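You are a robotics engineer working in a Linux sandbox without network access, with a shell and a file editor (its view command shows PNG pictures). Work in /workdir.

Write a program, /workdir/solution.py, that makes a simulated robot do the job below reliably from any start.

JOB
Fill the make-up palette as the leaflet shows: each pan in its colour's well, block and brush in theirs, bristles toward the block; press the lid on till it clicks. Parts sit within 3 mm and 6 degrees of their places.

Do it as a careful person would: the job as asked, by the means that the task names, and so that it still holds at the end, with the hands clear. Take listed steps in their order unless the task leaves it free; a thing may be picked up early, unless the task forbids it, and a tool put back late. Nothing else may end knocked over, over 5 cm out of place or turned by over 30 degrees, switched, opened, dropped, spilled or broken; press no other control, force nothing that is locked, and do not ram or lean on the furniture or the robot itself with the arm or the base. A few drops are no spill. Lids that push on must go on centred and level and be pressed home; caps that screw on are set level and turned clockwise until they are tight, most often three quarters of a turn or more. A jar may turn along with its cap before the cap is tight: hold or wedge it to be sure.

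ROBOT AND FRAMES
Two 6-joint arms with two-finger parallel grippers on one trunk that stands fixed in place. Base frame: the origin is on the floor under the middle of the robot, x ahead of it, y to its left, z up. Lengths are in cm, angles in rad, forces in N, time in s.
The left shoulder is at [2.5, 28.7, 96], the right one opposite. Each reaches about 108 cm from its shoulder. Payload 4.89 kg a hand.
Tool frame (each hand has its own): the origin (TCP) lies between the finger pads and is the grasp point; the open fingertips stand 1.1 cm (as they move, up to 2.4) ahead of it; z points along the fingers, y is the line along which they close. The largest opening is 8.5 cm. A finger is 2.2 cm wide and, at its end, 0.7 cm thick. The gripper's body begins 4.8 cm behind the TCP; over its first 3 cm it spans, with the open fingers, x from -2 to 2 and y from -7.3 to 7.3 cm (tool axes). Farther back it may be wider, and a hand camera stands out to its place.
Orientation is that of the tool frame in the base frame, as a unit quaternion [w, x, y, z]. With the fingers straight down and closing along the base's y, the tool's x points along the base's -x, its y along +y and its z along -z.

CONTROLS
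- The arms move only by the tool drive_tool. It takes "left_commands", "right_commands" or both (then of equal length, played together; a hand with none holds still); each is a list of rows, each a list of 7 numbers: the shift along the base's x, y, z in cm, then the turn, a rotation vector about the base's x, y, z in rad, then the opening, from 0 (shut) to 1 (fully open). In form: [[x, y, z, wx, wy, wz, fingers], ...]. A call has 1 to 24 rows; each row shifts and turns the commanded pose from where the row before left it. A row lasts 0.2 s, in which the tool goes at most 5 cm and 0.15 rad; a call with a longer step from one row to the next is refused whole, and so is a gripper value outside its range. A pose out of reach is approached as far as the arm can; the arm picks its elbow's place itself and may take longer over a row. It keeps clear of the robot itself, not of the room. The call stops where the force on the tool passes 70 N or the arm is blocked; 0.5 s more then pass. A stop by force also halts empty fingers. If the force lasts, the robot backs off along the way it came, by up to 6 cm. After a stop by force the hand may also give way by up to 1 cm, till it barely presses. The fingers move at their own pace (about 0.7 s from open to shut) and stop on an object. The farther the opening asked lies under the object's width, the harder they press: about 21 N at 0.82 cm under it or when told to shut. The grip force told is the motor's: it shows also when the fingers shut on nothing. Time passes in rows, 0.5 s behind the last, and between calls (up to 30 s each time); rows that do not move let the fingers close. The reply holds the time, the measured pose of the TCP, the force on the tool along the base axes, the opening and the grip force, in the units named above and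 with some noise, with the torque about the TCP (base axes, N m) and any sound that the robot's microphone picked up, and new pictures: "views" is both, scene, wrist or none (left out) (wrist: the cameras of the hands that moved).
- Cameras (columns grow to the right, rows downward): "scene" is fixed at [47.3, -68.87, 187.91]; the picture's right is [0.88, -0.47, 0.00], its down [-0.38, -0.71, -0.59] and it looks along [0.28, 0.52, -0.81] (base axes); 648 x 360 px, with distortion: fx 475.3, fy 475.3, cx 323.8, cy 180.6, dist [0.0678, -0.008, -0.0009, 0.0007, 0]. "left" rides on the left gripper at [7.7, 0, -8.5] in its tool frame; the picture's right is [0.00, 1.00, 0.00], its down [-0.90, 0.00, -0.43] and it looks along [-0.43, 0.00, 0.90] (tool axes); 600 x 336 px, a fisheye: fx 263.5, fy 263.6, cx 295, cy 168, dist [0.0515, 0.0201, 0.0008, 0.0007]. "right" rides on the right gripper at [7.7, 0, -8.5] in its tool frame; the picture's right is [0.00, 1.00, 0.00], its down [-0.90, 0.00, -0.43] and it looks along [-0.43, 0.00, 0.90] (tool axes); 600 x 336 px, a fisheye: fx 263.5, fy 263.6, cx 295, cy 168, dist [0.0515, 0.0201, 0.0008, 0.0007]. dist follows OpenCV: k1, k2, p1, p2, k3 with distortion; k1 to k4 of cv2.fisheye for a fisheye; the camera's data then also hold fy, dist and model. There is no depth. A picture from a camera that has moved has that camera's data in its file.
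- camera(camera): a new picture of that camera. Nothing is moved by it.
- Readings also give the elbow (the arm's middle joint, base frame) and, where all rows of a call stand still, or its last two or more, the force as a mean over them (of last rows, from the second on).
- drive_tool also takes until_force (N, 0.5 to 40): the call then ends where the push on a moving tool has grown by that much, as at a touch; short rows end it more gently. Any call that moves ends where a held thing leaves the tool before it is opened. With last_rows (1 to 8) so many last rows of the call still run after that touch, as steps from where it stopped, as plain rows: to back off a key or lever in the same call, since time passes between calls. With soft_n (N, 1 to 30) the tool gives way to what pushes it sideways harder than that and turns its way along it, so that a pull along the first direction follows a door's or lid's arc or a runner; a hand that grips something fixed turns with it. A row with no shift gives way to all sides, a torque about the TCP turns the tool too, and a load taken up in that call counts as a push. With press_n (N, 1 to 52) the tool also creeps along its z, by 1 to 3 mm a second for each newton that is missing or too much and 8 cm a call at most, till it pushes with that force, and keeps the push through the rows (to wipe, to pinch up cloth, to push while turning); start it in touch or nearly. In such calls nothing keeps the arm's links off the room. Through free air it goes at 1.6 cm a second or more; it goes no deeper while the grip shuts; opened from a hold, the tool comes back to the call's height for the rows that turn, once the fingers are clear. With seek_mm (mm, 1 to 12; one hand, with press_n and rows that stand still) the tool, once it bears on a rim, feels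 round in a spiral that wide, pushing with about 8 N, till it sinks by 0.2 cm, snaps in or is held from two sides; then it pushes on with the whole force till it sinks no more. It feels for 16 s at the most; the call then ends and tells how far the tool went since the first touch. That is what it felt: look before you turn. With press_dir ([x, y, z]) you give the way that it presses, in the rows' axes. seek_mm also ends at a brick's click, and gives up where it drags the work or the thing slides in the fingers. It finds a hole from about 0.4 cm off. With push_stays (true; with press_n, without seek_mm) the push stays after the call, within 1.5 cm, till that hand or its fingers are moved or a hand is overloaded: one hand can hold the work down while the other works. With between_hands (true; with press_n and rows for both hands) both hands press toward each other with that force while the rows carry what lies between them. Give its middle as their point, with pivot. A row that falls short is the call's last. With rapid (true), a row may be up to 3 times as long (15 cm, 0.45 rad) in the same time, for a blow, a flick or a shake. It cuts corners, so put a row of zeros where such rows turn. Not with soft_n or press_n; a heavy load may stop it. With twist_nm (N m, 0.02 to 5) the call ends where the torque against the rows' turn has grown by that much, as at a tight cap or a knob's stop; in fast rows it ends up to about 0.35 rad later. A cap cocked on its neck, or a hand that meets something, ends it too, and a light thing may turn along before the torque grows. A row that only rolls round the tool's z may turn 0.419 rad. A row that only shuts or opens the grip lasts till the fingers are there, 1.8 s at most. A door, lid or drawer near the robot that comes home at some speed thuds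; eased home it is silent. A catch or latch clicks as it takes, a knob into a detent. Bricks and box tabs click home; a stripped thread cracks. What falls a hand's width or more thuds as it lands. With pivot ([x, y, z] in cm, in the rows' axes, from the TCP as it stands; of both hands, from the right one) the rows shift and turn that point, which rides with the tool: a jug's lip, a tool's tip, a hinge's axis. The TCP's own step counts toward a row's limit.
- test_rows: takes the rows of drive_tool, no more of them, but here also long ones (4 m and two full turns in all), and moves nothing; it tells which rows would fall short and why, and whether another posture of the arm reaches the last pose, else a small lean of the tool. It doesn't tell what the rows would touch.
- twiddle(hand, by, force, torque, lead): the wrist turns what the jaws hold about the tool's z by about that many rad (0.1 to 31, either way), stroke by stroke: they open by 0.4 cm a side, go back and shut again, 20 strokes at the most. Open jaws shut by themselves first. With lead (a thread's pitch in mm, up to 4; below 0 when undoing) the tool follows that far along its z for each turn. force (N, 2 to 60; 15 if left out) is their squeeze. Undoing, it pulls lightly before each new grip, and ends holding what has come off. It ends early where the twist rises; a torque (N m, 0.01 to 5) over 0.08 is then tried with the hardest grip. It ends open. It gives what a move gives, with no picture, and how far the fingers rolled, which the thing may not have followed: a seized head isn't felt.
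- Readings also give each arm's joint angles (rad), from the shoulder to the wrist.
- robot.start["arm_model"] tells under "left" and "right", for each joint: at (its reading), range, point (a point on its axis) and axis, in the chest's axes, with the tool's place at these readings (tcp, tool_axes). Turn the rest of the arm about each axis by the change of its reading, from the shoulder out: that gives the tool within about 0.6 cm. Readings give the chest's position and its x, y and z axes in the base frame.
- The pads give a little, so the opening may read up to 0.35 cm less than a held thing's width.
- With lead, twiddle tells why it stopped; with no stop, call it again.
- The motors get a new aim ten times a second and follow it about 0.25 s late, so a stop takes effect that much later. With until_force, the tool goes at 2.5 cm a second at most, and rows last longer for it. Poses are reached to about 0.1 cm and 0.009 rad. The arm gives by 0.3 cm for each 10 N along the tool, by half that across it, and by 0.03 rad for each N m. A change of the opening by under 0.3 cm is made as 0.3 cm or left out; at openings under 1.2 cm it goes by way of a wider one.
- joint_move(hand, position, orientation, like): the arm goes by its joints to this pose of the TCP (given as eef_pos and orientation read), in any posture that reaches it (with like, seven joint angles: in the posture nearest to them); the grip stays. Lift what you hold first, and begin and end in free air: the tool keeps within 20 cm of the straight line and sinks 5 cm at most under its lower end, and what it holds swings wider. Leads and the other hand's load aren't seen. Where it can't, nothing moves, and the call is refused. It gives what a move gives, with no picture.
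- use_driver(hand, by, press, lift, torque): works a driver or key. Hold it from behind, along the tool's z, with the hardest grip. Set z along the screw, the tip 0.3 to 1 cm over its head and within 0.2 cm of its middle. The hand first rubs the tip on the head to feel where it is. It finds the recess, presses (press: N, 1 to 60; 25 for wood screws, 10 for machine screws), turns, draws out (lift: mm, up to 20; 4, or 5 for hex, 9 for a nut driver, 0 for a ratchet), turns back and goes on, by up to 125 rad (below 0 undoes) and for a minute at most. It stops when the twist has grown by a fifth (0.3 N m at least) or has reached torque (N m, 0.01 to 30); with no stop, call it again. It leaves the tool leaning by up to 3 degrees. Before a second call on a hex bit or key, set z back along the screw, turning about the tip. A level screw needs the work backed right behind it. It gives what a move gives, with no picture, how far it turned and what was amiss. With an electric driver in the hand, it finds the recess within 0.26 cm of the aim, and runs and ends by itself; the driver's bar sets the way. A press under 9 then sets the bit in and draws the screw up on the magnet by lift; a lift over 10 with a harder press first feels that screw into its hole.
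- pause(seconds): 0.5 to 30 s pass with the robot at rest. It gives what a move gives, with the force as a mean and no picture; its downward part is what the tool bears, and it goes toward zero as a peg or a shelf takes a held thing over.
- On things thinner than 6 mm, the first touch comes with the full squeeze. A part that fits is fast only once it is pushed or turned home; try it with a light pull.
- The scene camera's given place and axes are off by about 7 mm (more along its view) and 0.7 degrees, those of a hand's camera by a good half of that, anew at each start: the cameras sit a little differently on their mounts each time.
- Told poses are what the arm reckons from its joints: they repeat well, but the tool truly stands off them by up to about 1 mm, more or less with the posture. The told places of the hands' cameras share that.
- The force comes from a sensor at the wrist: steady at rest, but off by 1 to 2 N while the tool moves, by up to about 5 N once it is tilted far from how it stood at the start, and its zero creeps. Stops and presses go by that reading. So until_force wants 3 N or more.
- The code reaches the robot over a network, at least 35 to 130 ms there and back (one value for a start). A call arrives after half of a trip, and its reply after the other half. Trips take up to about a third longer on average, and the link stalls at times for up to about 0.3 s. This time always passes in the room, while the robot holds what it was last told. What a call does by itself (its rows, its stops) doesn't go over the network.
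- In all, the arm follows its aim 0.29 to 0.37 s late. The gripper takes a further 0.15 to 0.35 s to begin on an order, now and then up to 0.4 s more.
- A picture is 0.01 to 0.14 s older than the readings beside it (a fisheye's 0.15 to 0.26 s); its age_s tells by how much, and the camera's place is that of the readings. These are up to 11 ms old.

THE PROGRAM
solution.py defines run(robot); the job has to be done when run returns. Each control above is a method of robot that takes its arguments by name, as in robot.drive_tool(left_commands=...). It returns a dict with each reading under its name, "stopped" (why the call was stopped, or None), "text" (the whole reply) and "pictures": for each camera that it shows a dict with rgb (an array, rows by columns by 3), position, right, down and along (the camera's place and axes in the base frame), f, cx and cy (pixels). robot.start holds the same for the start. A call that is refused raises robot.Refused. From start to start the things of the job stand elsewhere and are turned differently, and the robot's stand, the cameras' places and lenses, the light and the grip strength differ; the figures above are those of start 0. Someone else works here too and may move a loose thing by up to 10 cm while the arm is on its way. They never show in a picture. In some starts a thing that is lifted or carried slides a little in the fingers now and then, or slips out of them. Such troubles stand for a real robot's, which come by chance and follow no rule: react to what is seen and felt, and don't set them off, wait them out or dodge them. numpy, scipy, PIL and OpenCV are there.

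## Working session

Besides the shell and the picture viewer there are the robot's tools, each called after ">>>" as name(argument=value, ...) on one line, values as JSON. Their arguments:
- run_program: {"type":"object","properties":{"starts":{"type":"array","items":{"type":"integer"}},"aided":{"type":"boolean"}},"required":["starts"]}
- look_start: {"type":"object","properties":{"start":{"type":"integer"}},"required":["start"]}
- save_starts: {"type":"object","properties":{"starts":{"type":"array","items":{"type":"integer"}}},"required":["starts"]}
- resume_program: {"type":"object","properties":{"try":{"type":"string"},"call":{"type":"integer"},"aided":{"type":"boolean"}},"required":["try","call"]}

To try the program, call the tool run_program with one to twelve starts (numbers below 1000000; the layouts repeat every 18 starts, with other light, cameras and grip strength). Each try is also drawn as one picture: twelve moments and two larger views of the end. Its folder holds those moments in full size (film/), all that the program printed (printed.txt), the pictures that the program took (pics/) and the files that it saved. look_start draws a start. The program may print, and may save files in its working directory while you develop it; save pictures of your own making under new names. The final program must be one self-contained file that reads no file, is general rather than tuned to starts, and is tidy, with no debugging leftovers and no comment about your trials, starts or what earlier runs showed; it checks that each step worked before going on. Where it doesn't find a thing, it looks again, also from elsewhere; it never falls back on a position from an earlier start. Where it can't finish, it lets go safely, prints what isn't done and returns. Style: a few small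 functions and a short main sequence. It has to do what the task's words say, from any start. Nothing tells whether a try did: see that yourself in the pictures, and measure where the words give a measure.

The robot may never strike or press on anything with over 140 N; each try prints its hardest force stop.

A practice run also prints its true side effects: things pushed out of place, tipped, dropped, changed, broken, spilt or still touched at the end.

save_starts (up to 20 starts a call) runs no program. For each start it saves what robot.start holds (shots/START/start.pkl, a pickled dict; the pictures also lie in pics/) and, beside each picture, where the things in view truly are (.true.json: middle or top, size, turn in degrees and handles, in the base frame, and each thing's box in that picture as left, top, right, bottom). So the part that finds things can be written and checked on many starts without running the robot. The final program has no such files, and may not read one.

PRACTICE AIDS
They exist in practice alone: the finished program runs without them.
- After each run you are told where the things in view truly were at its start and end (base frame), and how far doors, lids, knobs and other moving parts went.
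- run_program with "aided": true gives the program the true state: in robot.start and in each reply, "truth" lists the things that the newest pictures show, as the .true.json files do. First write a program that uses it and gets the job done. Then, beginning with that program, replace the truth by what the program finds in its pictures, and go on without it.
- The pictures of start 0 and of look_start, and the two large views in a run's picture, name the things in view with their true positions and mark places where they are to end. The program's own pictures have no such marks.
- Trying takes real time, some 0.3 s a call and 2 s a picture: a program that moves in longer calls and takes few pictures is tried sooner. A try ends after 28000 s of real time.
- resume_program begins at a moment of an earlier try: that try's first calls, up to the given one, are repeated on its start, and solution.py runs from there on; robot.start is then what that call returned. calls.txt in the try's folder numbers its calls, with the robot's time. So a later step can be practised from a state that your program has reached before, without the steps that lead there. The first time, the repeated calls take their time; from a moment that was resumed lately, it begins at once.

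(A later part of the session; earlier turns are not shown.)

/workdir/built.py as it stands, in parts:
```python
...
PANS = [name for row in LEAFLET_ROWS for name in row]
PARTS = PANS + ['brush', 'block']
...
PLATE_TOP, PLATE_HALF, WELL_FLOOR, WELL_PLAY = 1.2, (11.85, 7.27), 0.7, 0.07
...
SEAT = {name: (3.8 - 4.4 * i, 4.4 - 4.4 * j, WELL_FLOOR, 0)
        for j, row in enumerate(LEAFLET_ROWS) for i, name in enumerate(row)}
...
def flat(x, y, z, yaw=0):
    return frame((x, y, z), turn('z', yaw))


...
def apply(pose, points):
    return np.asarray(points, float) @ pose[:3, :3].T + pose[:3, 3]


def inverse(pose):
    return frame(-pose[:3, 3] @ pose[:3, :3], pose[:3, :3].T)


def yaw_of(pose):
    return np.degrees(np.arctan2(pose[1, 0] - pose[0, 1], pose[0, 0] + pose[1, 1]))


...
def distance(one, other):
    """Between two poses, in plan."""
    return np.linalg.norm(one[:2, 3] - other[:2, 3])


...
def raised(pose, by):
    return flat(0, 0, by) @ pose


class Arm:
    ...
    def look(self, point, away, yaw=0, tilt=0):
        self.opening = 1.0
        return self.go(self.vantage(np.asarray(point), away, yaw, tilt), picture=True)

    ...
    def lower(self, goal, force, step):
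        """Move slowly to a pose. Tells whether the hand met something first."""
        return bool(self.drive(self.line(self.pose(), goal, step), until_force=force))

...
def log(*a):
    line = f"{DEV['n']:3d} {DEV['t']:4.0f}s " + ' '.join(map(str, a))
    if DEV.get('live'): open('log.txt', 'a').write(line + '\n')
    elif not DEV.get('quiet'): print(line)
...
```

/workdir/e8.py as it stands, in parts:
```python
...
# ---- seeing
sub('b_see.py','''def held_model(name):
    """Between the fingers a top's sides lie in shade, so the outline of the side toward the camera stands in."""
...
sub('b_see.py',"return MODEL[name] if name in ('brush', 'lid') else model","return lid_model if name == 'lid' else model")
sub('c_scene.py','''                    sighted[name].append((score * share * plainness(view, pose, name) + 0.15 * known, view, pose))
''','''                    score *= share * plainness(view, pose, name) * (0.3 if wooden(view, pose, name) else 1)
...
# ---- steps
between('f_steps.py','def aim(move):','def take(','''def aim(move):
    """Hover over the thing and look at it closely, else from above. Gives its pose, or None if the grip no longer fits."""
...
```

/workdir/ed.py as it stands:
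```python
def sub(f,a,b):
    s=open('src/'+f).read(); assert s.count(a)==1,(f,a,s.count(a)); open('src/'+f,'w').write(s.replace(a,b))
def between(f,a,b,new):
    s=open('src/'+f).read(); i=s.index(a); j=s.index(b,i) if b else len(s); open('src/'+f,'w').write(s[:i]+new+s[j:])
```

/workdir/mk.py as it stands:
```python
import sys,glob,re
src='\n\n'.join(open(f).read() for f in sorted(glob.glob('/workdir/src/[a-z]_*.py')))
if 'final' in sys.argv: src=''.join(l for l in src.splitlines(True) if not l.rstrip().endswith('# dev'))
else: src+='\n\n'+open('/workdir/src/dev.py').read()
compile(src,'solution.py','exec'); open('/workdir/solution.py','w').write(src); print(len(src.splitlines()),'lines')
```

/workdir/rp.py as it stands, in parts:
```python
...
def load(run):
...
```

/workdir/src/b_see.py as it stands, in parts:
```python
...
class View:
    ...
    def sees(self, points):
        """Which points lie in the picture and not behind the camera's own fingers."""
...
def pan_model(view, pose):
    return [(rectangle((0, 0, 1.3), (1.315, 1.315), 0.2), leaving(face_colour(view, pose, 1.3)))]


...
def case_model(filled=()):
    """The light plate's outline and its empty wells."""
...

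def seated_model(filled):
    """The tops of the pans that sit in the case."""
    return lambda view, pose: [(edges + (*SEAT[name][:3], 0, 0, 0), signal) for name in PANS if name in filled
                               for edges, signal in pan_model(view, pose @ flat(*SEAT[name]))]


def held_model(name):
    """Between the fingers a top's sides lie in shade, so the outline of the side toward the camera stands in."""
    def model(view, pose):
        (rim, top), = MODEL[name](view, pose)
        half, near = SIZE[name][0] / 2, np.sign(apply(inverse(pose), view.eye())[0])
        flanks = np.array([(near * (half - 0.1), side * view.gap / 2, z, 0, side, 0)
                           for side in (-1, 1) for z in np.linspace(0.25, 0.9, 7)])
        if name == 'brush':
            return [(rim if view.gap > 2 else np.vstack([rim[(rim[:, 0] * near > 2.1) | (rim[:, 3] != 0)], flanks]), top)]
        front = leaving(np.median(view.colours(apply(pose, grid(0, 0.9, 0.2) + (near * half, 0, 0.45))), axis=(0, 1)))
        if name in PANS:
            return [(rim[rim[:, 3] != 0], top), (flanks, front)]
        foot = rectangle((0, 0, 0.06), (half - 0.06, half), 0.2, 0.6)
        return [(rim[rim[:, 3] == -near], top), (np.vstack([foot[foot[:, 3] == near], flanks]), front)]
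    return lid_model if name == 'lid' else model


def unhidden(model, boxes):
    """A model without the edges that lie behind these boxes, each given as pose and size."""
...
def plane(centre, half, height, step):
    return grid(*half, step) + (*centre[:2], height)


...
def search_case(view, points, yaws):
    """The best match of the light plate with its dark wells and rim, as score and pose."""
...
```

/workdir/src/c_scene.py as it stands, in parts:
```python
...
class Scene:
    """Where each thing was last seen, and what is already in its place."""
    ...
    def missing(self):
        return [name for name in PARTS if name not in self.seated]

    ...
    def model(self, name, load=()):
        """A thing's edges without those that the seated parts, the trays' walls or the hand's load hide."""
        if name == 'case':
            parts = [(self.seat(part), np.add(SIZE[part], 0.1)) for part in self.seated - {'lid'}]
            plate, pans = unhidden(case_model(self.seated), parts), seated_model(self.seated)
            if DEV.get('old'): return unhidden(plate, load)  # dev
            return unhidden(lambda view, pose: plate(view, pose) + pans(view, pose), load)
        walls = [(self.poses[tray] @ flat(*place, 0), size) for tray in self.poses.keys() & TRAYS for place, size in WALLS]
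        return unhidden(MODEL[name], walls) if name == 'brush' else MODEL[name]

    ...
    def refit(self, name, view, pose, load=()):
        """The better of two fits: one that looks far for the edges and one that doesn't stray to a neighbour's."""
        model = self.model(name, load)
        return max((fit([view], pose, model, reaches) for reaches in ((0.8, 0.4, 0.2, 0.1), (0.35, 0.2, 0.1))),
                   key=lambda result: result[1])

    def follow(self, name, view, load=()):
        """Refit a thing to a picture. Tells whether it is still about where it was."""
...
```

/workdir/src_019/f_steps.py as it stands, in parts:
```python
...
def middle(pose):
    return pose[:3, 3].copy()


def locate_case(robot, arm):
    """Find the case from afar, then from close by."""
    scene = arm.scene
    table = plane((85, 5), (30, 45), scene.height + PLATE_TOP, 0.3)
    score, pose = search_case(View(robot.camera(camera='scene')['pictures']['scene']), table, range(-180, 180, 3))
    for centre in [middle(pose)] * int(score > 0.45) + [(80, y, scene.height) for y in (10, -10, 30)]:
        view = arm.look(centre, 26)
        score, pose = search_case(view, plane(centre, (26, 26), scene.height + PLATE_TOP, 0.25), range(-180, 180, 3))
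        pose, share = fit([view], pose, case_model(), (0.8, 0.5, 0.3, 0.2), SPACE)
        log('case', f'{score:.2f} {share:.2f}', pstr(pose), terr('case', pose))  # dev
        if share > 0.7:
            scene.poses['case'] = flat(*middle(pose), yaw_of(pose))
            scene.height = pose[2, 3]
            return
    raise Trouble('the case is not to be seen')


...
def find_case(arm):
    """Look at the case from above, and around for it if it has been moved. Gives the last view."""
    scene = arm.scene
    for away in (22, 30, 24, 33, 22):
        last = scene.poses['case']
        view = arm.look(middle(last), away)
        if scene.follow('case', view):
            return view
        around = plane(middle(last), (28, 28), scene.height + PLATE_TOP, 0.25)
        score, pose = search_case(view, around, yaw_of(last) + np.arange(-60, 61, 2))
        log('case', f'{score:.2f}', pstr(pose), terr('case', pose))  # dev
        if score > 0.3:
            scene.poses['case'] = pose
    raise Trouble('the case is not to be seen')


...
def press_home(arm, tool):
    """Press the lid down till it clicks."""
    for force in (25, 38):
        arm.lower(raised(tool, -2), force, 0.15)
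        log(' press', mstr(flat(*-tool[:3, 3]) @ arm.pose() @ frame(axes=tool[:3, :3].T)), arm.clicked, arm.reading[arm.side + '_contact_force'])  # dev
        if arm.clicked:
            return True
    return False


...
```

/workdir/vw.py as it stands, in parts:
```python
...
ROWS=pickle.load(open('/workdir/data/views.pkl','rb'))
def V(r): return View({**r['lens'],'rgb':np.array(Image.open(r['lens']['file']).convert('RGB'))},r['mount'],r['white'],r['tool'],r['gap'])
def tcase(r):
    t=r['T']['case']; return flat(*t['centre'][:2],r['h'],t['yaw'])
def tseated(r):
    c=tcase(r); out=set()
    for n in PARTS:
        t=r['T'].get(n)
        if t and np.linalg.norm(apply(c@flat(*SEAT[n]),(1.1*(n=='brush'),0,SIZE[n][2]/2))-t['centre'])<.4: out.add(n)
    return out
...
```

View /workdir/tmp/sheet.png

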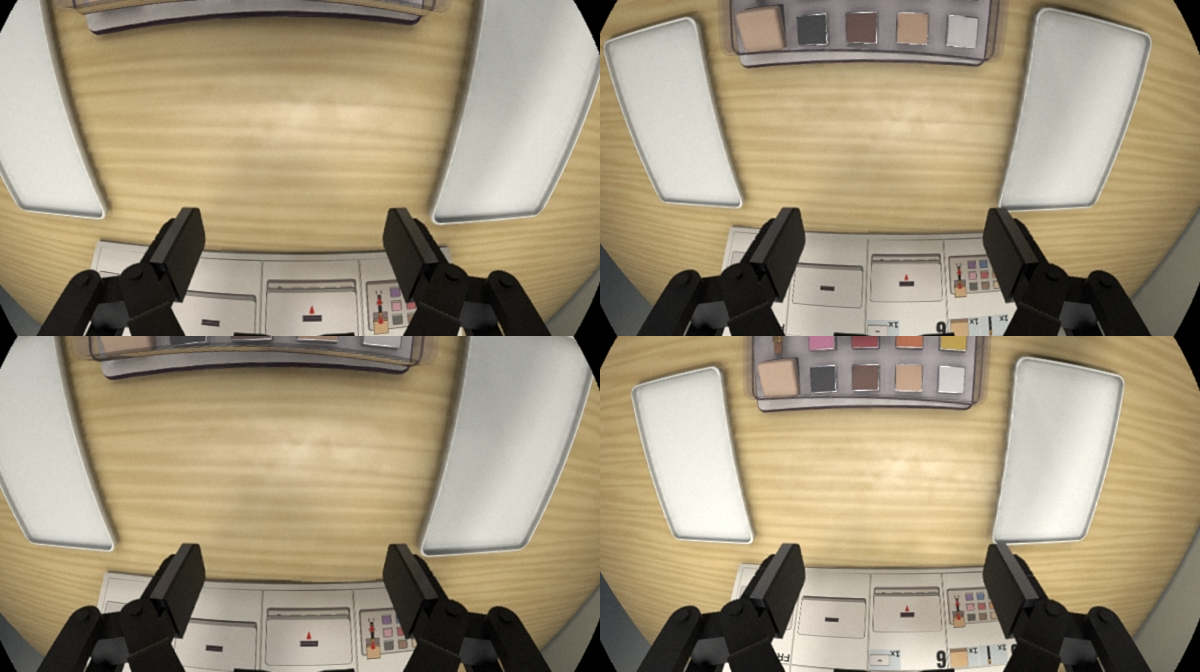

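```bash
cd /workdir; python3 - <<'E'
from ed import *
between('c_scene.py',"            plate, pans = unhidden","        walls = [",'''            plate = unhidden(case_model(self.seated), parts + list(load))
            return plate if self.missing() else lambda view, pose: plate(view, pose) + seated_pans(view, pose)
''')
between('b_see.py','def seated_model','def held_model','''def seated_pans(view, pose):
    """The tops of the pans in view; they stand in for the wells of a full case."""
    return [(edges + (*SEAT[name][:3], 0, 0, 0), signal) for name in PANS if view.sees(apply(pose, SEAT[name][:3]))
            for edges, signal in pan_model(view, pose @ flat(*SEAT[name]))]


''')
between('f_steps.py','''    scene = arm.scene
    for away in (22, 30, 24, 33, 22):''',"        log('case', f'{score:.2f}', pstr",'''    scene, last = arm.scene, arm.scene.poses['case']
    for ahead, aside in ((0, 0), (-15, 0), (-5, 15), (-5, -15), (0, 0)):
        view = arm.look(middle(scene.poses['case']), 22)
        if scene.follow('case', view):
            return view
        centre = middle(last) + (ahead, aside, 0)
        around = plane(centre, (28, 28), scene.height + PLATE_TOP, 0.25)
        score, pose = search_case(arm.look(centre, 30), around, yaw_of(last) + np.arange(-60, 61, 2))
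''')
sub('f_steps.py',"arm.lower(raised(tool, -2), force, 0.15)","arm.lower(raised(tool, -3.5), force, 0.17)")
E
cat > t54.py <<'E'
from vw import *
import time,random
from multiprocessing import Pool
def one(r):
    v=V(r); c=tcase(r); s=Scene(); s.height=r['h']; s.poses['case']=c; s.seated=set(PARTS)
    held=r['gap']<1.3
    rng=np.random.default_rng(r['n']); g=c@flat(*rng.normal(0,.15,2),0,rng.normal(0,.3))
    t=time.time(); p,sh=s.refit('case',v,g); e=inverse(c)@p
    # a moved case must not pass
    bad=[]
    for d in ((4.4,0),(0,4.4),(2,0),(1.2,0),(0,1.5)):
        q,s2=s.refit('case',v,c@flat(*d,0)); bad.append(s2*(distance(q,c)>.4))
    return r['run'],r['n'],held,[e[0,3],e[1,3],yaw_of(e),sh,max(bad)],np.round(bad,2)
if __name__=='__main__':
    R=[r for r in ROWS if r['case'] and 'case' in r['fresh'] and len(tseated(r))==14 and r['run']!='019_start72' or r['run']=='019_start72' and r['n'] in (307,315,323)]
    R=[r for i,r in enumerate(R) if r['gap']<1.3 or i%4==0]; print(len(R))
    res=Pool(2).map(one,R)
    for lab in (True,False):
        A=np.array([x[3] for x in res if x[2]==lab]); print(lab,len(A),np.percentile(np.abs(A[:,:3]),[50,95,100],axis=0).round(2).tolist(),'share',np.percentile(A[:,3],[0,2,10,50]).round(2),'wrong',np.percentile(A[:,4],[50,90,100]).round(2))
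    for x in res:
        if x[3][3]<.75 or max(abs(x[3][0]),abs(x[3][1]))>.3 or x[3][4]>.66: print(x[:3],np.round(x[3],2),x[4])
E
export OMP_NUM_THREADS=1; time python3 t54.py | tail -40
```

```text
('017_start40', 214, False) [0.05 0.07 0.46 0.94 0.79] [0.79 0.68 0.49 0.45 0.36]
('017_start40', 220, True) [0.04 0.06 0.58 0.85 0.8 ] [0.8  0.58 0.42 0.41 0.36]
('017_start42', 197, False) [-0.21  0.02 -0.09  0.86  0.72] [0.72 0.65 0.46 0.45 0.43]
('017_start42', 204, True) [-0.17  0.    0.1   0.77  0.74] [0.74 0.42 0.46 0.45 0.42]
('017_start43', 164, False) [-0.1  -0.03 -0.02  0.95  0.72] [0.72 0.7  0.44 0.42 0.41]
('017_start43', 172, True) [-0.06 -0.04  0.12  0.88  0.8 ] [0.8  0.5  0.44 0.42 0.42]
('017_start44', 198, False) [ 0.07 -0.08 -0.28  0.91  0.74] [0.74 0.66 0.49 0.49 0.33]
('017_start44', 203, True) [ 0.16 -0.05 -0.43  0.9   0.83] [0.83 0.67 0.42 0.48 0.29]
('017_start45', 211, False) [-0.04  0.09  0.1   0.96  0.79] [0.79 0.72 0.53 0.47 0.4 ]
('017_start45', 217, True) [-0.06  0.1  -0.01  0.86  0.79] [0.79 0.62 0.51 0.51 0.42]
('017_start46', 187, False) [ 0.18 -0.01  0.41  0.9   0.75] [0.75 0.63 0.42 0.43 0.41]
('017_start46', 194, True) [ 0.21 -0.07  0.53  0.82  0.78] [0.78 0.46 0.46 0.44 0.44]
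('019_start48', 195, False) [-0.03 -0.09  0.21  0.93  0.73] [0.71 0.73 0.44 0.44 0.37]
('019_start48', 203, True) [ 0.03 -0.08  0.15  0.91  0.85] [0.85 0.5  0.47 0.4  0.44]
('019_start49', 173, False) [-0.14 -0.1  -0.08  0.94  0.77] [0.77 0.65 0.47 0.46 0.43]
('019_start49', 178, True) [-0.09 -0.07 -0.01  0.85  0.81] [0.81 0.48 0.43 0.43 0.4 ]
('019_start50', 232, False) [0.19 0.04 0.15 0.87 0.74] [0.74 0.64 0.48 0.42 0.38]
('019_start50', 238, True) [0.22 0.04 0.28 0.82 0.77] [0.77 0.46 0.47 0.47 0.36]
('019_start51', 215, False) [0.12 0.16 0.32 0.88 0.71] [0.71 0.66 0.45 0.42 0.47]
('019_start51', 226, False) [0.15 0.18 0.28 0.82 0.73] [0.73 0.63 0.51 0.44 0.38]
('019_start51', 239, True) [0.14 0.15 0.4  0.87 0.81] [0.81 0.45 0.43 0.43 0.41]
('019_start52', 174, False) [-0.01 -0.1  -0.32  0.92  0.76] [0.76 0.62 0.45 0.44 0.42]
('019_start52', 181, True) [-0.01 -0.06 -0.18  0.86  0.82] [0.82 0.52 0.44 0.41 0.36]
('019_start53', 217, False) [ 0.04 -0.08 -0.32  0.91  0.7 ] [0.7  0.64 0.41 0.41 0.35]
('019_start53', 225, True) [ 0.1  -0.08 -0.34  0.87  0.8 ] [0.8  0.45 0.48 0.47 0.38]
('019_start72', 307, True) [-0.03  0.02 -0.68  0.79  0.75] [0.75 0.46 0.42 0.45 0.35]
('019_start72', 315, True) [ 0.01  0.01 -0.12  0.83  0.79] [0.79 0.49 0.43 0.43 0.34]
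('019_start72', 323, True) [-0.02 -0.08  0.08  0.88  0.84] [0.84 0.54 0.52 0.47 0.37]
('019_start73', 190, False) [-0.03  0.06  0.56  0.92  0.75] [0.75 0.75 0.43 0.44 0.43]
('019_start73', 201, False) [-0.02  0.05  0.33  0.95  0.77] [0.77 0.69 0.45 0.44 0.45]
('019_start73', 215, True) [0.03 0.08 0.34 0.83 0.77] [0.77 0.45 0.46 0.42 0.39]
('019_start74', 198, False) [-0.17 -0.06 -0.08  0.9   0.69] [0.69 0.64 0.35 0.45 0.44]
('019_start74', 206, True) [-0.15 -0.03  0.3   0.87  0.66] [0.66 0.5  0.44 0.44 0.33]
('019_start75', 203, False) [-0.02 -0.03 -0.43  0.92  0.76] [0.76 0.65 0.46 0.49 0.35]
('019_start75', 208, True) [ 0.04 -0.08 -0.45  0.87  0.81] [0.81 0.47 0.44 0.44 0.44]
('019_start76', 193, False) [0.01 0.14 0.02 0.96 0.81] [0.81 0.72 0.5  0.45 0.4 ]
('019_start76', 199, False) [-0.03  0.14  0.16  0.96  0.78] [0.78 0.68 0.48 0.49 0.37]
('019_start76', 211, True) [-0.    0.12  0.11  0.87  0.8 ] [0.8  0.49 0.47 0.43 0.36]
('019_start77', 180, False) [-0.03 -0.14 -0.33  0.95  0.79] [0.79 0.68 0.49 0.44 0.38]
('019_start77', 186, True) [-0.04 -0.12 -0.24  0.9   0.86] [0.86 0.55 0.44 0.42 0.36]
real	2m33.172s
user	4m50.653s
sys	0m0.323s
```

```bash
cd /workdir; cat > t56.py <<'E'
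from rp import *
for d in sorted(glob.glob('runs/01[3-9]*')):
    try: C=load(os.path.basename(d))
    except Exception as e: continue
    last=None
    for n,(_,kw,r) in enumerate(C):
        for t in r.get('truth') or []:
            if t['name']=='palette case':
                p=np.r_[t['centre'][:2],t['yaw']]
                if last is not None and np.linalg.norm((p-last)[:2])>.9: print(d[5:],n,(p-last).round(1))
                last=p
E
python3 t56.py; ls -d runs/01[3-9]* | wc -l
```

```text
013_start7 9 [0.3 5.  0. ]
014_start22 11 [ 3.6 -0.4 -4. ]
014_start22 15 [ 1.4 -0.1  0. ]
014_start22 19 [ 2.3  0.1 -2. ]
014_start23 8 [-2.1 -2.2 -2. ]
017_start39 4 [-2.3 -1.9  1. ]
017_start40 4 [-2.2  0.1  0. ]
017_start44 4 [-1.1 -5.5  0. ]
017_start46 4 [-2.2  2.2  1. ]
018_start66 4 [ 0.8 -4.7  0. ]
019_start72 332 [-19.1  -1.3  -2. ]
53
```

```bash
cd /workdir; python3 mk.py
```

```text
1551 lines
```

>>> run_program(starts=[72,78,79,80,81,82,83,84,85,86,87,88], aided=true)

```text
start 72: the program ran to its end; ended at 590 s after 224 calls; force stops 0; side effects: none; picture: runs/020_start72/film.png
truly, at the start (base frame, cm): palette case middle [94.5, 7.3, 75.0], turned -91.0 degrees; white pan middle [84.6, -30.4, 74.6], turned 143.0 degrees; beige pan middle [81.2, 44.2, 74.6], turned -21.0 degrees; brown pan middle [79.4, -29.9, 74.6], turned -173.0 degrees; black pan middle [91.9, 34.8, 75.0], turned -103.0 degrees; yellow pan middle [79.0, 36.5, 75.0], turned 167.0 degrees; orange pan middle [89.9, -30.3, 74.6], turned -83.0 degrees; red pan middle [90.2, 28.7, 75.0], turned -170.0 degrees; pink pan middle [86.1, -14.2, 75.0], turned -100.0 degrees; green pan middle [91.0, -14.9, 75.0], turned 160.0 degrees; teal pan middle [85.0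, 28.1, 75.0], turned 99.0 degrees; blue pan middle [75.7, 41.9, 74.6], turned 95.0 degrees; purple pan middle [80.3, -14.2, 75.0], turned -91.0 degrees; blending block middle [97.2, 27.1, 75.1], turned -35.0 degrees; lip brush middle [96.8, -17.3, 75.0], turned -6.0 degrees; palette lid middle [73.9, 7.7, 75.9], turned -93.0 degrees
truly, at the end (base frame, cm): palette case middle [94.4, 7.8, 75.0], turned -91.0 degrees; white pan middle [99.0, 17.1, 75.4], turned -91.0 degrees; beige pan middle [98.9, 12.7, 75.4], turned -1.0 degrees; brown pan middle [98.9, 8.3, 75.4], turned -91.0 degrees; black pan middle [98.8, 3.9, 75.4], turned -90.0 degrees; yellow pan middle [94.6, 17.2, 75.4], turned 179.0 degrees; orange pan middle [94.5, 12.8, 75.4], turned -1.0 degrees; red pan middle [94.4, 8.4, 75.4], turned 179.0 degrees; pink pan middle [94.4, 4.0, 75.4], turned -91.0 degrees; green pan middle [90.1, 17.2, 75.4], turned 179.0 degrees; teal pan middle [90.1, 12.8, 75.4], turned 89.0 degrees; blue pan middle [90.0, 8.4, 75.4], turned -2.0 degrees; purple pan middle [90.0, 4.0, 75.4], turned -91.0 degrees; blending block middle [98.2, -0.9, 75.5], turned -1.0 degrees; lip brush middle [92.0, -0.8, 75.8], turned -91.0 degrees; palette lid middle [94.4, 7.8, 76.7], turned -91.0 degrees
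The palette is filled and shut.

start 78: the program ran to its end; ended at 578 s after 205 calls; force stops 0; side effects: none; picture: runs/020_start78/film.png
truly, at the start (base frame, cm): palette case middle [86.8, 5.8, 75.0], turned -91.0 degrees; white pan middle [75.3, -20.8, 75.0], turned -77.0 degrees; beige pan middle [74.0, 34.0, 75.0], turned -38.0 degrees; brown pan middle [78.0, -27.4, 74.6], turned -106.0 degrees; black pan middle [86.9, 34.8, 75.0], turned -103.0 degrees; yellow pan middle [71.6, 41.9, 74.6], turned 33.0 degrees; orange pan middle [82.7, -21.9, 75.0], turned 124.0 degrees; red pan middle [86.9, 28.2, 75.0], turned -81.0 degrees; pink pan middle [81.1, -14.2, 75.0], turned -100.0 degrees; green pan middle [97.1, -13.3, 74.6], turned 88.0 degrees; teal pan middle [81.1, 28.2, 75.0], turned -89.0 degrees; blue pan middle [75.3, 28.2, 75.0], turned -78.0 degrees; purple pan middle [75.3, -14.2, 75.0], turned -91.0 degrees; blending block middle [98.8, 33.0, 74.8], turned 63.0 degrees; lip brush middle [104.6, -19.0, 74.6], turned -172.0 degrees; palette lid middle [69.3, 9.4, 75.9], turned -88.0 degrees
truly, at the end (base frame, cm): palette case middle [87.0, 5.8, 75.0], turned -91.0 degrees; white pan middle [91.6, 15.1, 75.4], turned -91.0 degrees; beige pan middle [91.5, 10.7, 75.4], turned -1.0 degrees; brown pan middle [91.4, 6.3, 75.4], turned -91.0 degrees; black pan middle [91.3, 1.9, 75.4], turned -91.0 degrees; yellow pan middle [87.3, 15.2, 75.4], turned 89.0 degrees; orange pan middle [87.1, 10.8, 75.4], turned 89.0 degrees; red pan middle [87.1, 6.4, 75.4], turned -91.0 degrees; pink pan middle [87.0, 2.1, 75.4], turned -91.0 degrees; green pan middle [82.9, 15.3, 75.4], turned 89.0 degrees; teal pan middle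 [82.8, 10.9, 75.4], turned -91.0 degrees; blue pan middle [82.7, 6.6, 75.4], turned -91.0 degrees; purple pan middle [82.6, 2.2, 75.4], turned -91.0 degrees; blending block middle [90.6, -2.9, 75.5], turned 89.0 degrees; lip brush middle [84.5, -2.7, 75.8], turned -92.0 degrees; palette lid middle [87.0, 5.8, 76.7], turned -91.0 degrees
The palette is filled and shut.

start 79: the program ran to its end; ended at 471 s after 181 calls; force stops 0; side effects: none; picture: runs/020_start79/film.png
truly, at the start (base frame, cm): palette case middle [88.4, 14.6, 75.0], turned -90.0 degrees; white pan middle [83.7, -20.2, 74.6], turned -47.0 degrees; beige pan middle [80.4, 52.3, 74.6], turned -169.0 degrees; brown pan middle [80.0, -11.7, 75.0], turned -74.0 degrees; black pan middle [85.1, 44.4, 75.0], turned -1.0 degrees; yellow pan middle [75.3, 44.8, 75.0], turned -87.0 degrees; orange pan middle [85.8, -11.5, 75.0], turned -92.0 degrees; red pan middle [86.9, 38.2, 75.0], turned -81.0 degrees; pink pan middle [79.8, -5.1, 75.0], turned -98.0 degrees; green pan middle [85.6, -4.9, 75.0], turned -77.0 degrees; teal pan middle [81.1, 38.2, 75.0], turned -89.0 degrees; blue pan middle [73.5, 37.6, 75.0], turned -83.0 degrees; purple pan middle [74.0, -5.3, 75.0], turned -89.0 degrees; blending block middle [91.8, 41.5, 75.1], turned -84.0 degrees; lip brush middle [90.6, -7.9, 75.0], turned -4.0 degrees; palette lid middle [69.9, 18.8, 75.9], turned -92.0 degrees
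truly, at the end (base frame, cm): palette case middle [88.5, 14.6, 75.0], turned -90.0 degrees; white pan middle [92.9, 23.9, 75.4], turned 0.0 degrees; beige pan middle [92.9, 19.5, 75.4], turned 90.0 degrees; brown pan middle [92.9, 15.2, 75.4], turned -90.0 degrees; black pan middle [92.9, 10.7, 75.4], turned 0.0 degrees; yellow pan middle [88.5, 23.9, 75.4], turned -90.0 degrees; orange pan middle [88.5, 19.5, 75.4], turned -90.0 degrees; red pan middle [88.5, 15.2, 75.4], turned -90.0 degrees; pink pan middle [88.5, 10.8, 75.4], turned -89.0 degrees; green pan middle [84.1, 23.9, 75.4], turned -90.0 degrees; teal pan middle [84.1, 19.6, 75.4], turned -90.0 degrees; blue pan middle [84.1, 15.1, 75.4], turned -90.0 degrees; purple pan middle [84.1, 10.8, 75.4], turned -90.0 degrees; blending block middle [92.2, 6.0, 75.5], turned -90.0 degrees; lip brush middle [86.2, 6.0, 75.8], turned -90.0 degrees; palette lid middle [88.5, 14.6, 76.7], turned -90.0 degrees
The palette is filled and shut.

start 80: the program ran to its end; ended at 534 s after 198 calls; force stops 0; side effects: none; picture: runs/020_start80/film.png
truly, at the start (base frame, cm): palette case middle [93.4, 14.2, 75.0], turned -90.0 degrees; white pan middle [82.6, -23.9, 74.6], turned 49.0 degrees; beige pan middle [79.2, 48.8, 74.6], turned 93.0 degrees; brown pan middle [79.7, -13.6, 75.0], turned -108.0 degrees; black pan middle [90.4, 46.9, 74.6], turned 76.0 degrees; yellow pan middle [87.0, 40.7, 75.0], turned -98.0 degrees; orange pan middle [89.3, -24.4, 74.6], turned 124.0 degrees; red pan middle [97.1, 31.1, 75.0], turned -14.0 degrees; pink pan middle [86.1, -9.2, 75.0], turned -100.0 degrees; green pan middle [91.9, -9.2, 75.0], turned -79.0 degrees; teal pan middle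 [92.7, 42.4, 75.0], turned 93.0 degrees; blue pan middle [80.3, 33.2, 75.0], turned -78.0 degrees; purple pan middle [80.3, -9.2, 75.0], turned -91.0 degrees; blending block middle [104.5, 38.2, 74.8], turned -167.0 degrees; lip brush middle [96.8, -12.3, 75.0], turned -6.0 degrees; palette lid middle [74.3, 11.5, 75.9], turned -83.0 degrees
truly, at the end (base frame, cm): palette case middle [93.4, 14.1, 75.0], turned -90.0 degrees; white pan middle [97.9, 23.5, 75.4], turned 90.0 degrees; beige pan middle [97.8, 19.1, 75.4], turned 89.0 degrees; brown pan middle [97.8, 14.7, 75.4], turned -1.0 degrees; black pan middle [97.8, 10.3, 75.4], turned -1.0 degrees; yellow pan middle [93.5, 23.5, 75.4], turned -91.0 degrees; orange pan middle [93.4, 19.1, 75.4], turned 179.0 degrees; red pan middle [93.4, 14.7, 75.4], turned 0.0 degrees; pink pan middle [93.4, 10.3, 75.4], turned -90.0 degrees; green pan middle [89.1, 23.6, 75.4], turned -90.0 degrees; teal pan middle [89.1, 19.1, 75.4], turned 0.0 degrees; blue pan middle [89.0, 14.7, 75.4], turned -90.0 degrees; purple pan middle [89.0, 10.4, 75.4], turned -91.0 degrees; blending block middle [97.1, 5.5, 75.5], turned -180.0 degrees; lip brush middle [91.1, 5.6, 75.8], turned -90.0 degrees; palette lid middle [93.4, 14.1, 76.7], turned -90.0 degrees
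The palette is filled and shut.

start 81: the program ran to its end; ended at 581 s after 215 calls; force stops 0; side effects: none; picture: runs/020_start81/film.png
truly, at the start (base frame, cm): palette case middle [92.5, 6.0, 75.0], turned -93.0 degrees; white pan middle [90.1, -27.6, 74.6], turned -68.0 degrees; beige pan middle [86.1, 34.8, 75.0], turned -90.0 degrees; brown pan middle [84.6, -29.8, 74.6], turned 28.0 degrees; black pan middle [91.9, 34.8, 75.0], turned -103.0 degrees; yellow pan middle [86.1, 42.1, 74.6], turned -49.0 degrees; orange pan middle [90.5, -19.8, 75.0], turned -109.0 degrees; red pan middle [91.9, 28.2, 75.0], turned -81.0 degrees; pink pan middle [86.1, -14.2, 75.0], turned -100.0 degrees; green pan middle [91.9, -14.2, 75.0], turned -79.0 degrees; teal pan middle [86.4, 26.3, 75.0], turned -167.0 degrees; blue pan middle [79.6, 25.8, 75.0], turned -95.0 degrees; purple pan middle [80.3, -14.2, 75.0], turned -91.0 degrees; blending block middle [96.8, 31.5, 75.1], turned -84.0 degrees; lip brush middle [96.8, -17.3, 75.0], turned -6.0 degrees; palette lid middle [74.2, 5.4, 75.9], turned 93.0 degrees
truly, at the end (base frame, cm): palette case middle [92.6, 6.2, 75.0], turned -92.0 degrees; white pan middle [97.3, 15.4, 75.4], turned -2.0 degrees; beige pan middle [97.1, 11.0, 75.4], turned -92.0 degrees; brown pan middle [97.0, 6.6, 75.4], turned -2.0 degrees; black pan middle [96.8, 2.2, 75.4], turned -92.0 degrees; yellow pan middle [92.9, 15.6, 75.4], turned -2.0 degrees; orange pan middle [92.8, 11.2, 75.4], turned -92.0 degrees; red pan middle [92.6, 6.8, 75.4], turned -92.0 degrees; pink pan middle [92.4, 2.4, 75.4], turned -92.0 degrees; green pan middle [88.6, 15.7, 75.4], turned -92.0 degrees; teal pan middle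 [88.4, 11.3, 75.4], turned -92.0 degrees; blue pan middle [88.2, 6.9, 75.4], turned -2.0 degrees; purple pan middle [88.0, 2.6, 75.4], turned -92.0 degrees; blending block middle [96.0, -2.5, 75.5], turned -92.0 degrees; lip brush middle [89.8, -2.3, 75.8], turned -92.0 degrees; palette lid middle [92.6, 6.2, 76.7], turned 88.0 degrees
The palette is filled and shut.

start 82: the program ran to its end; ended at 508 s after 193 calls; force stops 0; side effects: none; picture: runs/020_start82/film.png
truly, at the start (base frame, cm): palette case middle [88.4, 17.8, 75.0], turned -94.0 degrees; white pan middle [74.8, -12.3, 75.0], turned -73.0 degrees; beige pan middle [77.6, 46.2, 75.0], turned 149.0 degrees; brown pan middle [78.4, -20.5, 74.6], turned 14.0 degrees; black pan middle [87.1, 52.2, 74.6], turned -45.0 degrees; yellow pan middle [81.5, 53.5, 74.6], turned -118.0 degrees; orange pan middle [84.4, -18.2, 74.6], turned 104.0 degrees; red pan middle [86.9, 38.2, 75.0], turned -81.0 degrees; pink pan middle [80.2, -5.3, 75.0], turned -96.0 degrees; green pan middle [92.1, -8.2, 75.0], turned -114.0 degrees; teal pan middle [79.2, 40.2, 75.0], turned -27.0 degrees; blue pan middle [73.7, 40.8, 75.0], turned 166.0 degrees; purple pan middle [74.4, -5.7, 75.0], turned -87.0 degrees; blending block middle [91.8, 41.5, 75.1], turned -84.0 degrees; lip brush middle [93.9, 2.2, 74.6], turned 80.0 degrees; palette lid middle [69.2, 15.7, 75.9], turned -94.0 degrees
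truly, at the end (base frame, cm): palette case middle [88.4, 17.8, 75.0], turned -95.0 degrees; white pan middle [93.5, 26.8, 75.4], turned -95.0 degrees; beige pan middle [93.1, 22.4, 75.4], turned 85.0 degrees; brown pan middle [92.8, 18.0, 75.4], turned 85.0 degrees; black pan middle [92.4, 13.7, 75.4], turned -5.0 degrees; yellow pan middle [89.1, 27.1, 75.4], turned 175.0 degrees; orange pan middle [88.8, 22.7, 75.4], turned 175.0 degrees; red pan middle [88.4, 18.3, 75.4], turned -94.0 degrees; pink pan middle [88.1, 14.0, 75.4], turned -95.0 degrees; green pan middle [84.8, 27.5, 75.4], turned -94.0 degrees; teal pan middle [84.4, 23.1, 75.4], turned -4.0 degrees; blue pan middle [84.0, 18.7, 75.4], turned 175.0 degrees; purple pan middle [83.7, 14.3, 75.4], turned -95.0 degrees; blending block middle [91.5, 8.9, 75.5], turned -95.0 degrees; lip brush middle [85.4, 9.4, 75.8], turned -95.0 degrees; palette lid middle [88.4, 17.8, 76.7], turned -95.0 degrees
The palette is filled and shut.

start 83: the program ran to its end; ended at 506 s after 197 calls; force stops 0; side effects: none; picture: runs/020_start83/film.png
truly, at the start (base frame, cm): palette case middle [88.2, 24.6, 75.0], turned -89.0 degrees; white pan middle [78.0, -8.2, 75.0], turned -149.0 degrees; beige pan middle [79.1, 58.5, 74.6], turned 41.0 degrees; brown pan middle [74.6, -15.5, 74.6], turned -76.0 degrees; black pan middle [85.7, 50.0, 75.0], turned -102.0 degrees; yellow pan middle [74.1, 49.9, 75.0], turned -86.0 degrees; orange pan middle [86.5, -13.8, 74.6], turned 168.0 degrees; red pan middle [85.8, 43.4, 75.0], turned -81.0 degrees; pink pan middle [81.1, 0.8, 75.0], turned -100.0 degrees; green pan middle [91.6, -2.1, 75.0], turned 6.0 degrees; teal pan middle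 [79.7, 44.3, 75.0], turned -6.0 degrees; blue pan middle [72.4, 45.2, 75.0], turned -74.0 degrees; purple pan middle [75.3, 0.8, 75.0], turned -91.0 degrees; blending block middle [101.8, 48.1, 74.8], turned 77.0 degrees; lip brush middle [96.3, -0.5, 74.6], turned -2.0 degrees; palette lid middle [70.5, 19.8, 75.9], turned -91.0 degrees
truly, at the end (base frame, cm): palette case middle [88.5, 25.3, 75.0], turned -90.0 degrees; white pan middle [92.8, 34.7, 75.4], turned -90.0 degrees; beige pan middle [92.8, 30.3, 75.4], turned 0.0 degrees; brown pan middle [92.9, 25.9, 75.4], turned -90.0 degrees; black pan middle [92.9, 21.5, 75.4], turned -90.0 degrees; yellow pan middle [88.4, 34.7, 75.4], turned -179.0 degrees; orange pan middle [88.5, 30.3, 75.4], turned -180.0 degrees; red pan middle [88.5, 25.9, 75.4], turned -89.0 degrees; pink pan middle [88.5, 21.5, 75.4], turned -90.0 degrees; green pan middle [84.1, 34.6, 75.4], turned 1.0 degrees; teal pan middle [84.1, 30.2, 75.4], turned 0.0 degrees; blue pan middle [84.1, 25.8, 75.4], turned -89.0 degrees; purple pan middle [84.2, 21.4, 75.4], turned -90.0 degrees; blending block middle [92.4, 16.8, 75.5], turned 90.0 degrees; lip brush middle [86.4, 16.7, 75.8], turned -89.0 degrees; palette lid middle [88.5, 25.3, 76.7], turned -89.0 degrees
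The palette is filled and shut.

start 84: the program ran to its end; ended at 876 s after 275 calls; force stops 0; side effects: none; picture: runs/020_start84/film.png
truly, at the start (base frame, cm): palette case middle [86.8, 13.7, 75.0], turned -92.0 degrees; white pan middle [75.3, -15.8, 75.0], turned -77.0 degrees; beige pan middle [81.0, 37.8, 75.0], turned -100.0 degrees; brown pan middle [85.8, -25.1, 74.6], turned -70.0 degrees; black pan middle [85.6, 41.4, 75.0], turned -168.0 degrees; yellow pan middle [81.1, 49.9, 74.6], turned 109.0 degrees; orange pan middle [82.1, -17.2, 75.0], turned 97.0 degrees; red pan middle [86.9, 33.2, 75.0], turned -81.0 degrees; pink pan middle [81.1, -9.2, 75.0], turned -100.0 degrees; green pan middle [88.6, -13.3, 75.0], turned 106.0 degrees; teal pan middle [81.1, 33.2, 75.0], turned -89.0 degrees; blue pan middle [74.2, 31.9, 75.0], turned 5.0 degrees; purple pan middle [75.3, -9.2, 75.0], turned -91.0 degrees; blending block middle [91.8, 36.5, 75.1], turned -84.0 degrees; lip brush middle [96.6, -8.3, 74.6], turned 5.0 degrees; palette lid middle [68.8, 14.0, 75.9], turned -89.0 degrees
truly, at the end (base frame, cm): palette case middle [86.9, 14.1, 75.0], turned -93.0 degrees; white pan middle [91.5, 23.2, 75.7], turned -93.0 degrees; beige pan middle [91.5, 18.8, 75.4], turned 177.0 degrees; brown pan middle [91.3, 14.4, 75.4], turned -3.0 degrees; black pan middle [91.1, 10.1, 75.4], turned -93.0 degrees; yellow pan middle [87.4, 23.5, 75.4], turned 87.0 degrees; orange pan middle [87.1, 19.1, 75.4], turned 177.0 degrees; red pan middle [86.9, 14.7, 75.4], turned -93.0 degrees; pink pan middle [86.7, 10.3, 75.4], turned -93.0 degrees; green pan middle [83.0, 23.7, 75.4], turned 177.0 degrees; teal pan middle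 [82.8, 19.3, 75.4], turned -93.0 degrees; blue pan middle [82.5, 14.9, 75.4], turned -3.0 degrees; purple pan middle [82.3, 10.5, 75.4], turned -93.0 degrees; blending block middle [90.2, 5.3, 75.5], turned -93.0 degrees; lip brush middle [84.1, 5.7, 75.8], turned -93.0 degrees; palette lid middle [68.8, 14.0, 75.9], turned -89.0 degrees
Once more: not in place: white.
Once more: the white is not to be seen.
Once more: the white is not to be seen.
Once more: the white is not to be seen.
Once more: the white is not to be seen.
Once more: the white is not to be seen.
Once more: the white is not to be seen.
Once more: the white is not to be seen.
Once more: the white is not to be seen.
Not in place: white, lid

start 85: the program ran to its end; ended at 518 s after 188 calls; force stops 0; side effects: none; picture: runs/020_start85/film.png
truly, at the start (base frame, cm): palette case middle [90.0, 6.8, 75.0], turned -90.0 degrees; white pan middle [80.7, -29.6, 74.6], turned -120.0 degrees; beige pan middle [73.7, 41.4, 74.6], turned -12.0 degrees; brown pan middle [81.1, -20.8, 75.0], turned -76.0 degrees; black pan middle [86.9, 34.8, 75.0], turned -103.0 degrees; yellow pan middle [82.0, 42.2, 74.6], turned 139.0 degrees; orange pan middle [75.0, -23.2, 75.0], turned -107.0 degrees; red pan middle [86.1, 25.6, 75.0], turned 158.0 degrees; pink pan middle [81.1, -14.2, 75.0], turned -100.0 degrees; green pan middle [86.9, -14.2, 75.0], turned -79.0 degrees; teal pan middle [78.2, 27.1, 75.0], turned 149.0 degrees; blue pan middle [73.4, 28.5, 75.0], turned -80.0 degrees; purple pan middle [75.3, -14.2, 75.0], turned -91.0 degrees; blending block middle [91.8, 31.5, 75.1], turned -84.0 degrees; lip brush middle [91.8, -17.3, 75.0], turned -6.0 degrees; palette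 lid middle [68.7, 5.4, 75.9], turned -85.0 degrees
truly, at the end (base frame, cm): palette case middle [90.1, 7.3, 75.0], turned -91.0 degrees; white pan middle [94.8, 16.5, 75.4], turned -92.0 degrees; beige pan middle [94.6, 12.1, 75.4], turned -92.0 degrees; brown pan middle [94.5, 7.8, 75.4], turned -2.0 degrees; black pan middle [94.4, 3.3, 75.4], turned -91.0 degrees; yellow pan middle [90.4, 16.6, 75.4], turned -91.0 degrees; orange pan middle [90.3, 12.2, 75.4], turned -1.0 degrees; red pan middle [90.2, 7.9, 75.4], turned -91.0 degrees; pink pan middle [90.1, 3.4, 75.4], turned -91.0 degrees; green pan middle [86.0, 16.7, 75.4], turned -91.0 degrees; teal pan middle [85.9, 12.3, 75.4], turned 89.0 degrees; blue pan middle [85.8, 7.9, 75.4], turned -91.0 degrees; purple pan middle [85.7, 3.6, 75.4], turned -92.0 degrees; blending block middle [93.7, -1.5, 75.5], turned -91.0 degrees; lip brush middle [87.7, -1.3, 75.8], turned -91.0 degrees; palette lid middle [90.1, 7.3, 76.7], turned -92.0 degrees
The palette is filled and shut.

start 86: the program ran to its end; ended at 570 s after 212 calls; force stops 0; side effects: none; picture: runs/020_start86/film.png
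truly, at the start (base frame, cm): palette case middle [92.5, 11.3, 75.0], turned -90.0 degrees; white pan middle [90.0, -22.4, 74.6], turned -161.0 degrees; beige pan middle [86.1, 39.8, 75.0], turned -90.0 degrees; brown pan middle [81.5, -15.0, 75.0], turned -123.0 degrees; black pan middle [91.9, 39.8, 75.0], turned -103.0 degrees; yellow pan middle [86.5, 49.1, 74.6], turned 158.0 degrees; orange pan middle [91.9, -15.8, 75.0], turned -94.0 degrees; red pan middle [91.7, 31.1, 75.0], turned 111.0 degrees; pink pan middle [86.1, -9.2, 75.0], turned -100.0 degrees; green pan middle [91.9, -9.2, 75.0], turned -79.0 degrees; teal pan middle [85.9, 30.5, 75.0], turned -4.0 degrees; blue pan middle [79.1, 35.5, 75.0], turned -138.0 degrees; purple pan middle [80.3, -9.2, 75.0], turned -91.0 degrees; blending block middle [96.8, 36.5, 75.1], turned -84.0 degrees; lip brush middle [96.8, -12.3, 75.0], turned -6.0 degrees; palette lid middle [72.8, 12.6, 75.9], turned -94.0 degrees
truly, at the end (base frame, cm): palette case middle [92.7, 11.7, 75.0], turned -90.0 degrees; white pan middle [97.2, 21.0, 75.4], turned 180.0 degrees; beige pan middle [97.1, 16.6, 75.4], turned -90.0 degrees; brown pan middle [97.1, 12.2, 75.4], turned -90.0 degrees; black pan middle [97.1, 7.8, 75.4], turned -90.0 degrees; yellow pan middle [92.8, 21.0, 75.4], turned 180.0 degrees; orange pan middle [92.7, 16.6, 75.4], turned 0.0 degrees; red pan middle [92.7, 12.2, 75.4], turned 180.0 degrees; pink pan middle [92.7, 7.8, 75.4], turned -90.0 degrees; green pan middle [88.4, 21.1, 75.4], turned -90.0 degrees; teal pan middle [88.4, 16.7, 75.4], turned -91.0 degrees; blue pan middle [88.3, 12.3, 75.4], turned -1.0 degrees; purple pan middle [88.3, 7.9, 75.4], turned -90.0 degrees; blending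 block middle [96.5, 3.1, 75.5], turned -90.0 degrees; lip brush middle [90.4, 3.1, 75.8], turned -90.0 degrees; palette lid middle [92.7, 11.7, 76.7], turned -91.0 degrees
The palette is filled and shut.

start 87: the program ran to its end; ended at 1034 s after 325 calls; force stops 0; side effects: none; picture: runs/020_start87/film.png
truly, at the start (base frame, cm): palette case middle [87.9, 20.7, 75.0], turned -87.0 degrees; white pan middle [75.9, -3.6, 75.0], turned 172.0 degrees; beige pan middle [77.4, 48.1, 75.0], turned -36.0 degrees; brown pan middle [80.3, -14.8, 74.6], turned 93.0 degrees; black pan middle [86.9, 49.8, 75.0], turned -103.0 degrees; yellow pan middle [71.8, 56.8, 74.6], turned -24.0 degrees; orange pan middle [86.1, -12.5, 74.6], turned 77.0 degrees; red pan middle [90.0, 44.2, 75.0], turned -30.0 degrees; pink pan middle [81.1, 0.8, 75.0], turned -100.0 degrees; green pan middle [99.6, -3.5, 74.6], turned -49.0 degrees; teal pan middle [84.7, 56.1, 74.6], turned -179.0 degrees; blue pan middle [75.3, 43.2, 75.0], turned -78.0 degrees; purple pan middle [75.3, 0.8, 75.0], turned -91.0 degrees; blending block middle [102.7, 47.8, 74.8], turned 178.0 degrees; lip brush middle [87.0, -1.5, 75.0], turned 157.0 degrees; palette lid middle [68.4, 23.1, 75.9], turned -86.0 degrees
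truly, at the end (base frame, cm): palette case middle [88.2, 21.2, 75.0], turned -88.0 degrees; white pan middle [92.2, 30.7, 75.4], turned -88.0 degrees; beige pan middle [85.1, 36.0, 75.4], turned 115.0 degrees; brown pan middle [92.6, 22.0, 75.4], turned 92.0 degrees; black pan middle [92.8, 17.6, 75.4], turned -87.0 degrees; yellow pan middle [87.8, 30.6, 75.4], turned -88.0 degrees; orange pan middle [88.0, 26.1, 75.4], turned -88.0 degrees; red pan middle [88.2, 21.8, 75.4], turned 2.0 degrees; pink pan middle [88.4, 17.4, 75.4], turned -88.0 degrees; green pan middle [83.5, 30.4, 75.4], turned 2.0 degrees; teal pan middle [83.6, 26.0, 75.4], turned 92.0 degrees; blue pan middle [83.8, 21.6, 75.4], turned -87.0 degrees; purple pan middle [84.0, 17.2, 75.4], turned -88.0 degrees; blending block middle [92.4, 12.8, 75.5], turned -177.0 degrees; lip brush middle [86.3, 12.5, 75.8], turned -87.0 degrees; palette lid middle [68.4, 23.1, 75.9], turned -86.0 degrees
Once more: the left hand was stopped: stopped in row 7 (left hand): the held thing left the tool; the commanded pose is now the measured one.
Once more: the beige is not where it was.
Once more: no way to take the beige.
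Once more: the beige is not where it was.
Once more: the beige is not where it was.
Once more: the beige is not where it was.
Once more: the beige is not where it was.
Once more: the beige is not where it was.
Not in place: beige, lid

start 88: the program ran to its end; ended at 509 s after 189 calls; force stops 0; side effects: none; picture: runs/020_start88/film.png
truly, at the start (base frame, cm): palette case middle [89.5, 18.2, 75.0], turned -84.0 degrees; white pan middle [80.1, -9.1, 75.0], turned -59.0 degrees; beige pan middle [81.1, 44.8, 75.0], turned -90.0 degrees; brown pan middle [74.4, -18.0, 74.6], turned 87.0 degrees; black pan middle [86.9, 44.8, 75.0], turned -103.0 degrees; yellow pan middle [76.9, 54.3, 74.6], turned 39.0 degrees; orange pan middle [74.6, -12.3, 75.0], turned 47.0 degrees; red pan middle [86.0, 35.6, 75.0], turned -160.0 degrees; pink pan middle [81.1, -4.2, 75.0], turned -100.0 degrees; green pan middle [86.9, -4.2, 75.0], turned -79.0 degrees; teal pan middle [80.5, 35.8, 75.0], turned -70.0 degrees; blue pan middle [74.8, 36.6, 75.0], turned -145.0 degrees; purple pan middle [75.3, -4.2, 75.0], turned -91.0 degrees; blending block middle [91.8, 41.5, 75.1], turned -84.0 degrees; lip brush middle [91.8, -7.3, 75.0], turned -6.0 degrees; palette lid middle [70.4, 17.3, 75.9], turned -91.0 degrees
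truly, at the end (base frame, cm): palette case middle [89.8, 18.7, 75.0], turned -85.0 degrees; white pan middle [93.3, 28.4, 75.4], turned 5.0 degrees; beige pan middle [93.7, 24.0, 75.4], turned -85.0 degrees; brown pan middle [94.1, 19.7, 75.4], turned -175.0 degrees; black pan middle [94.5, 15.3, 75.4], turned -85.0 degrees; yellow pan middle [89.0, 28.0, 75.4], turned 5.0 degrees; orange pan middle [89.3, 23.6, 75.4], turned 95.0 degrees; red pan middle [89.7, 19.3, 75.4], turned -85.0 degrees; pink pan middle [90.1, 14.9, 75.4], turned -85.0 degrees; green pan middle [84.6, 27.7, 75.4], turned -85.0 degrees; teal pan middle [85.0, 23.3, 75.4], turned 5.0 degrees; blue pan middle [85.4, 18.9, 75.4], turned 95.0 degrees; purple pan middle [85.8, 14.5, 75.4], turned -85.0 degrees; blending block middle [94.3, 10.5, 75.5], turned -85.0 degrees; lip brush middle [88.2, 10.0, 75.8], turned -85.0 degrees; palette lid middle [89.8, 18.7, 76.7], turned -85.0 degrees
The palette is filled and shut.
```

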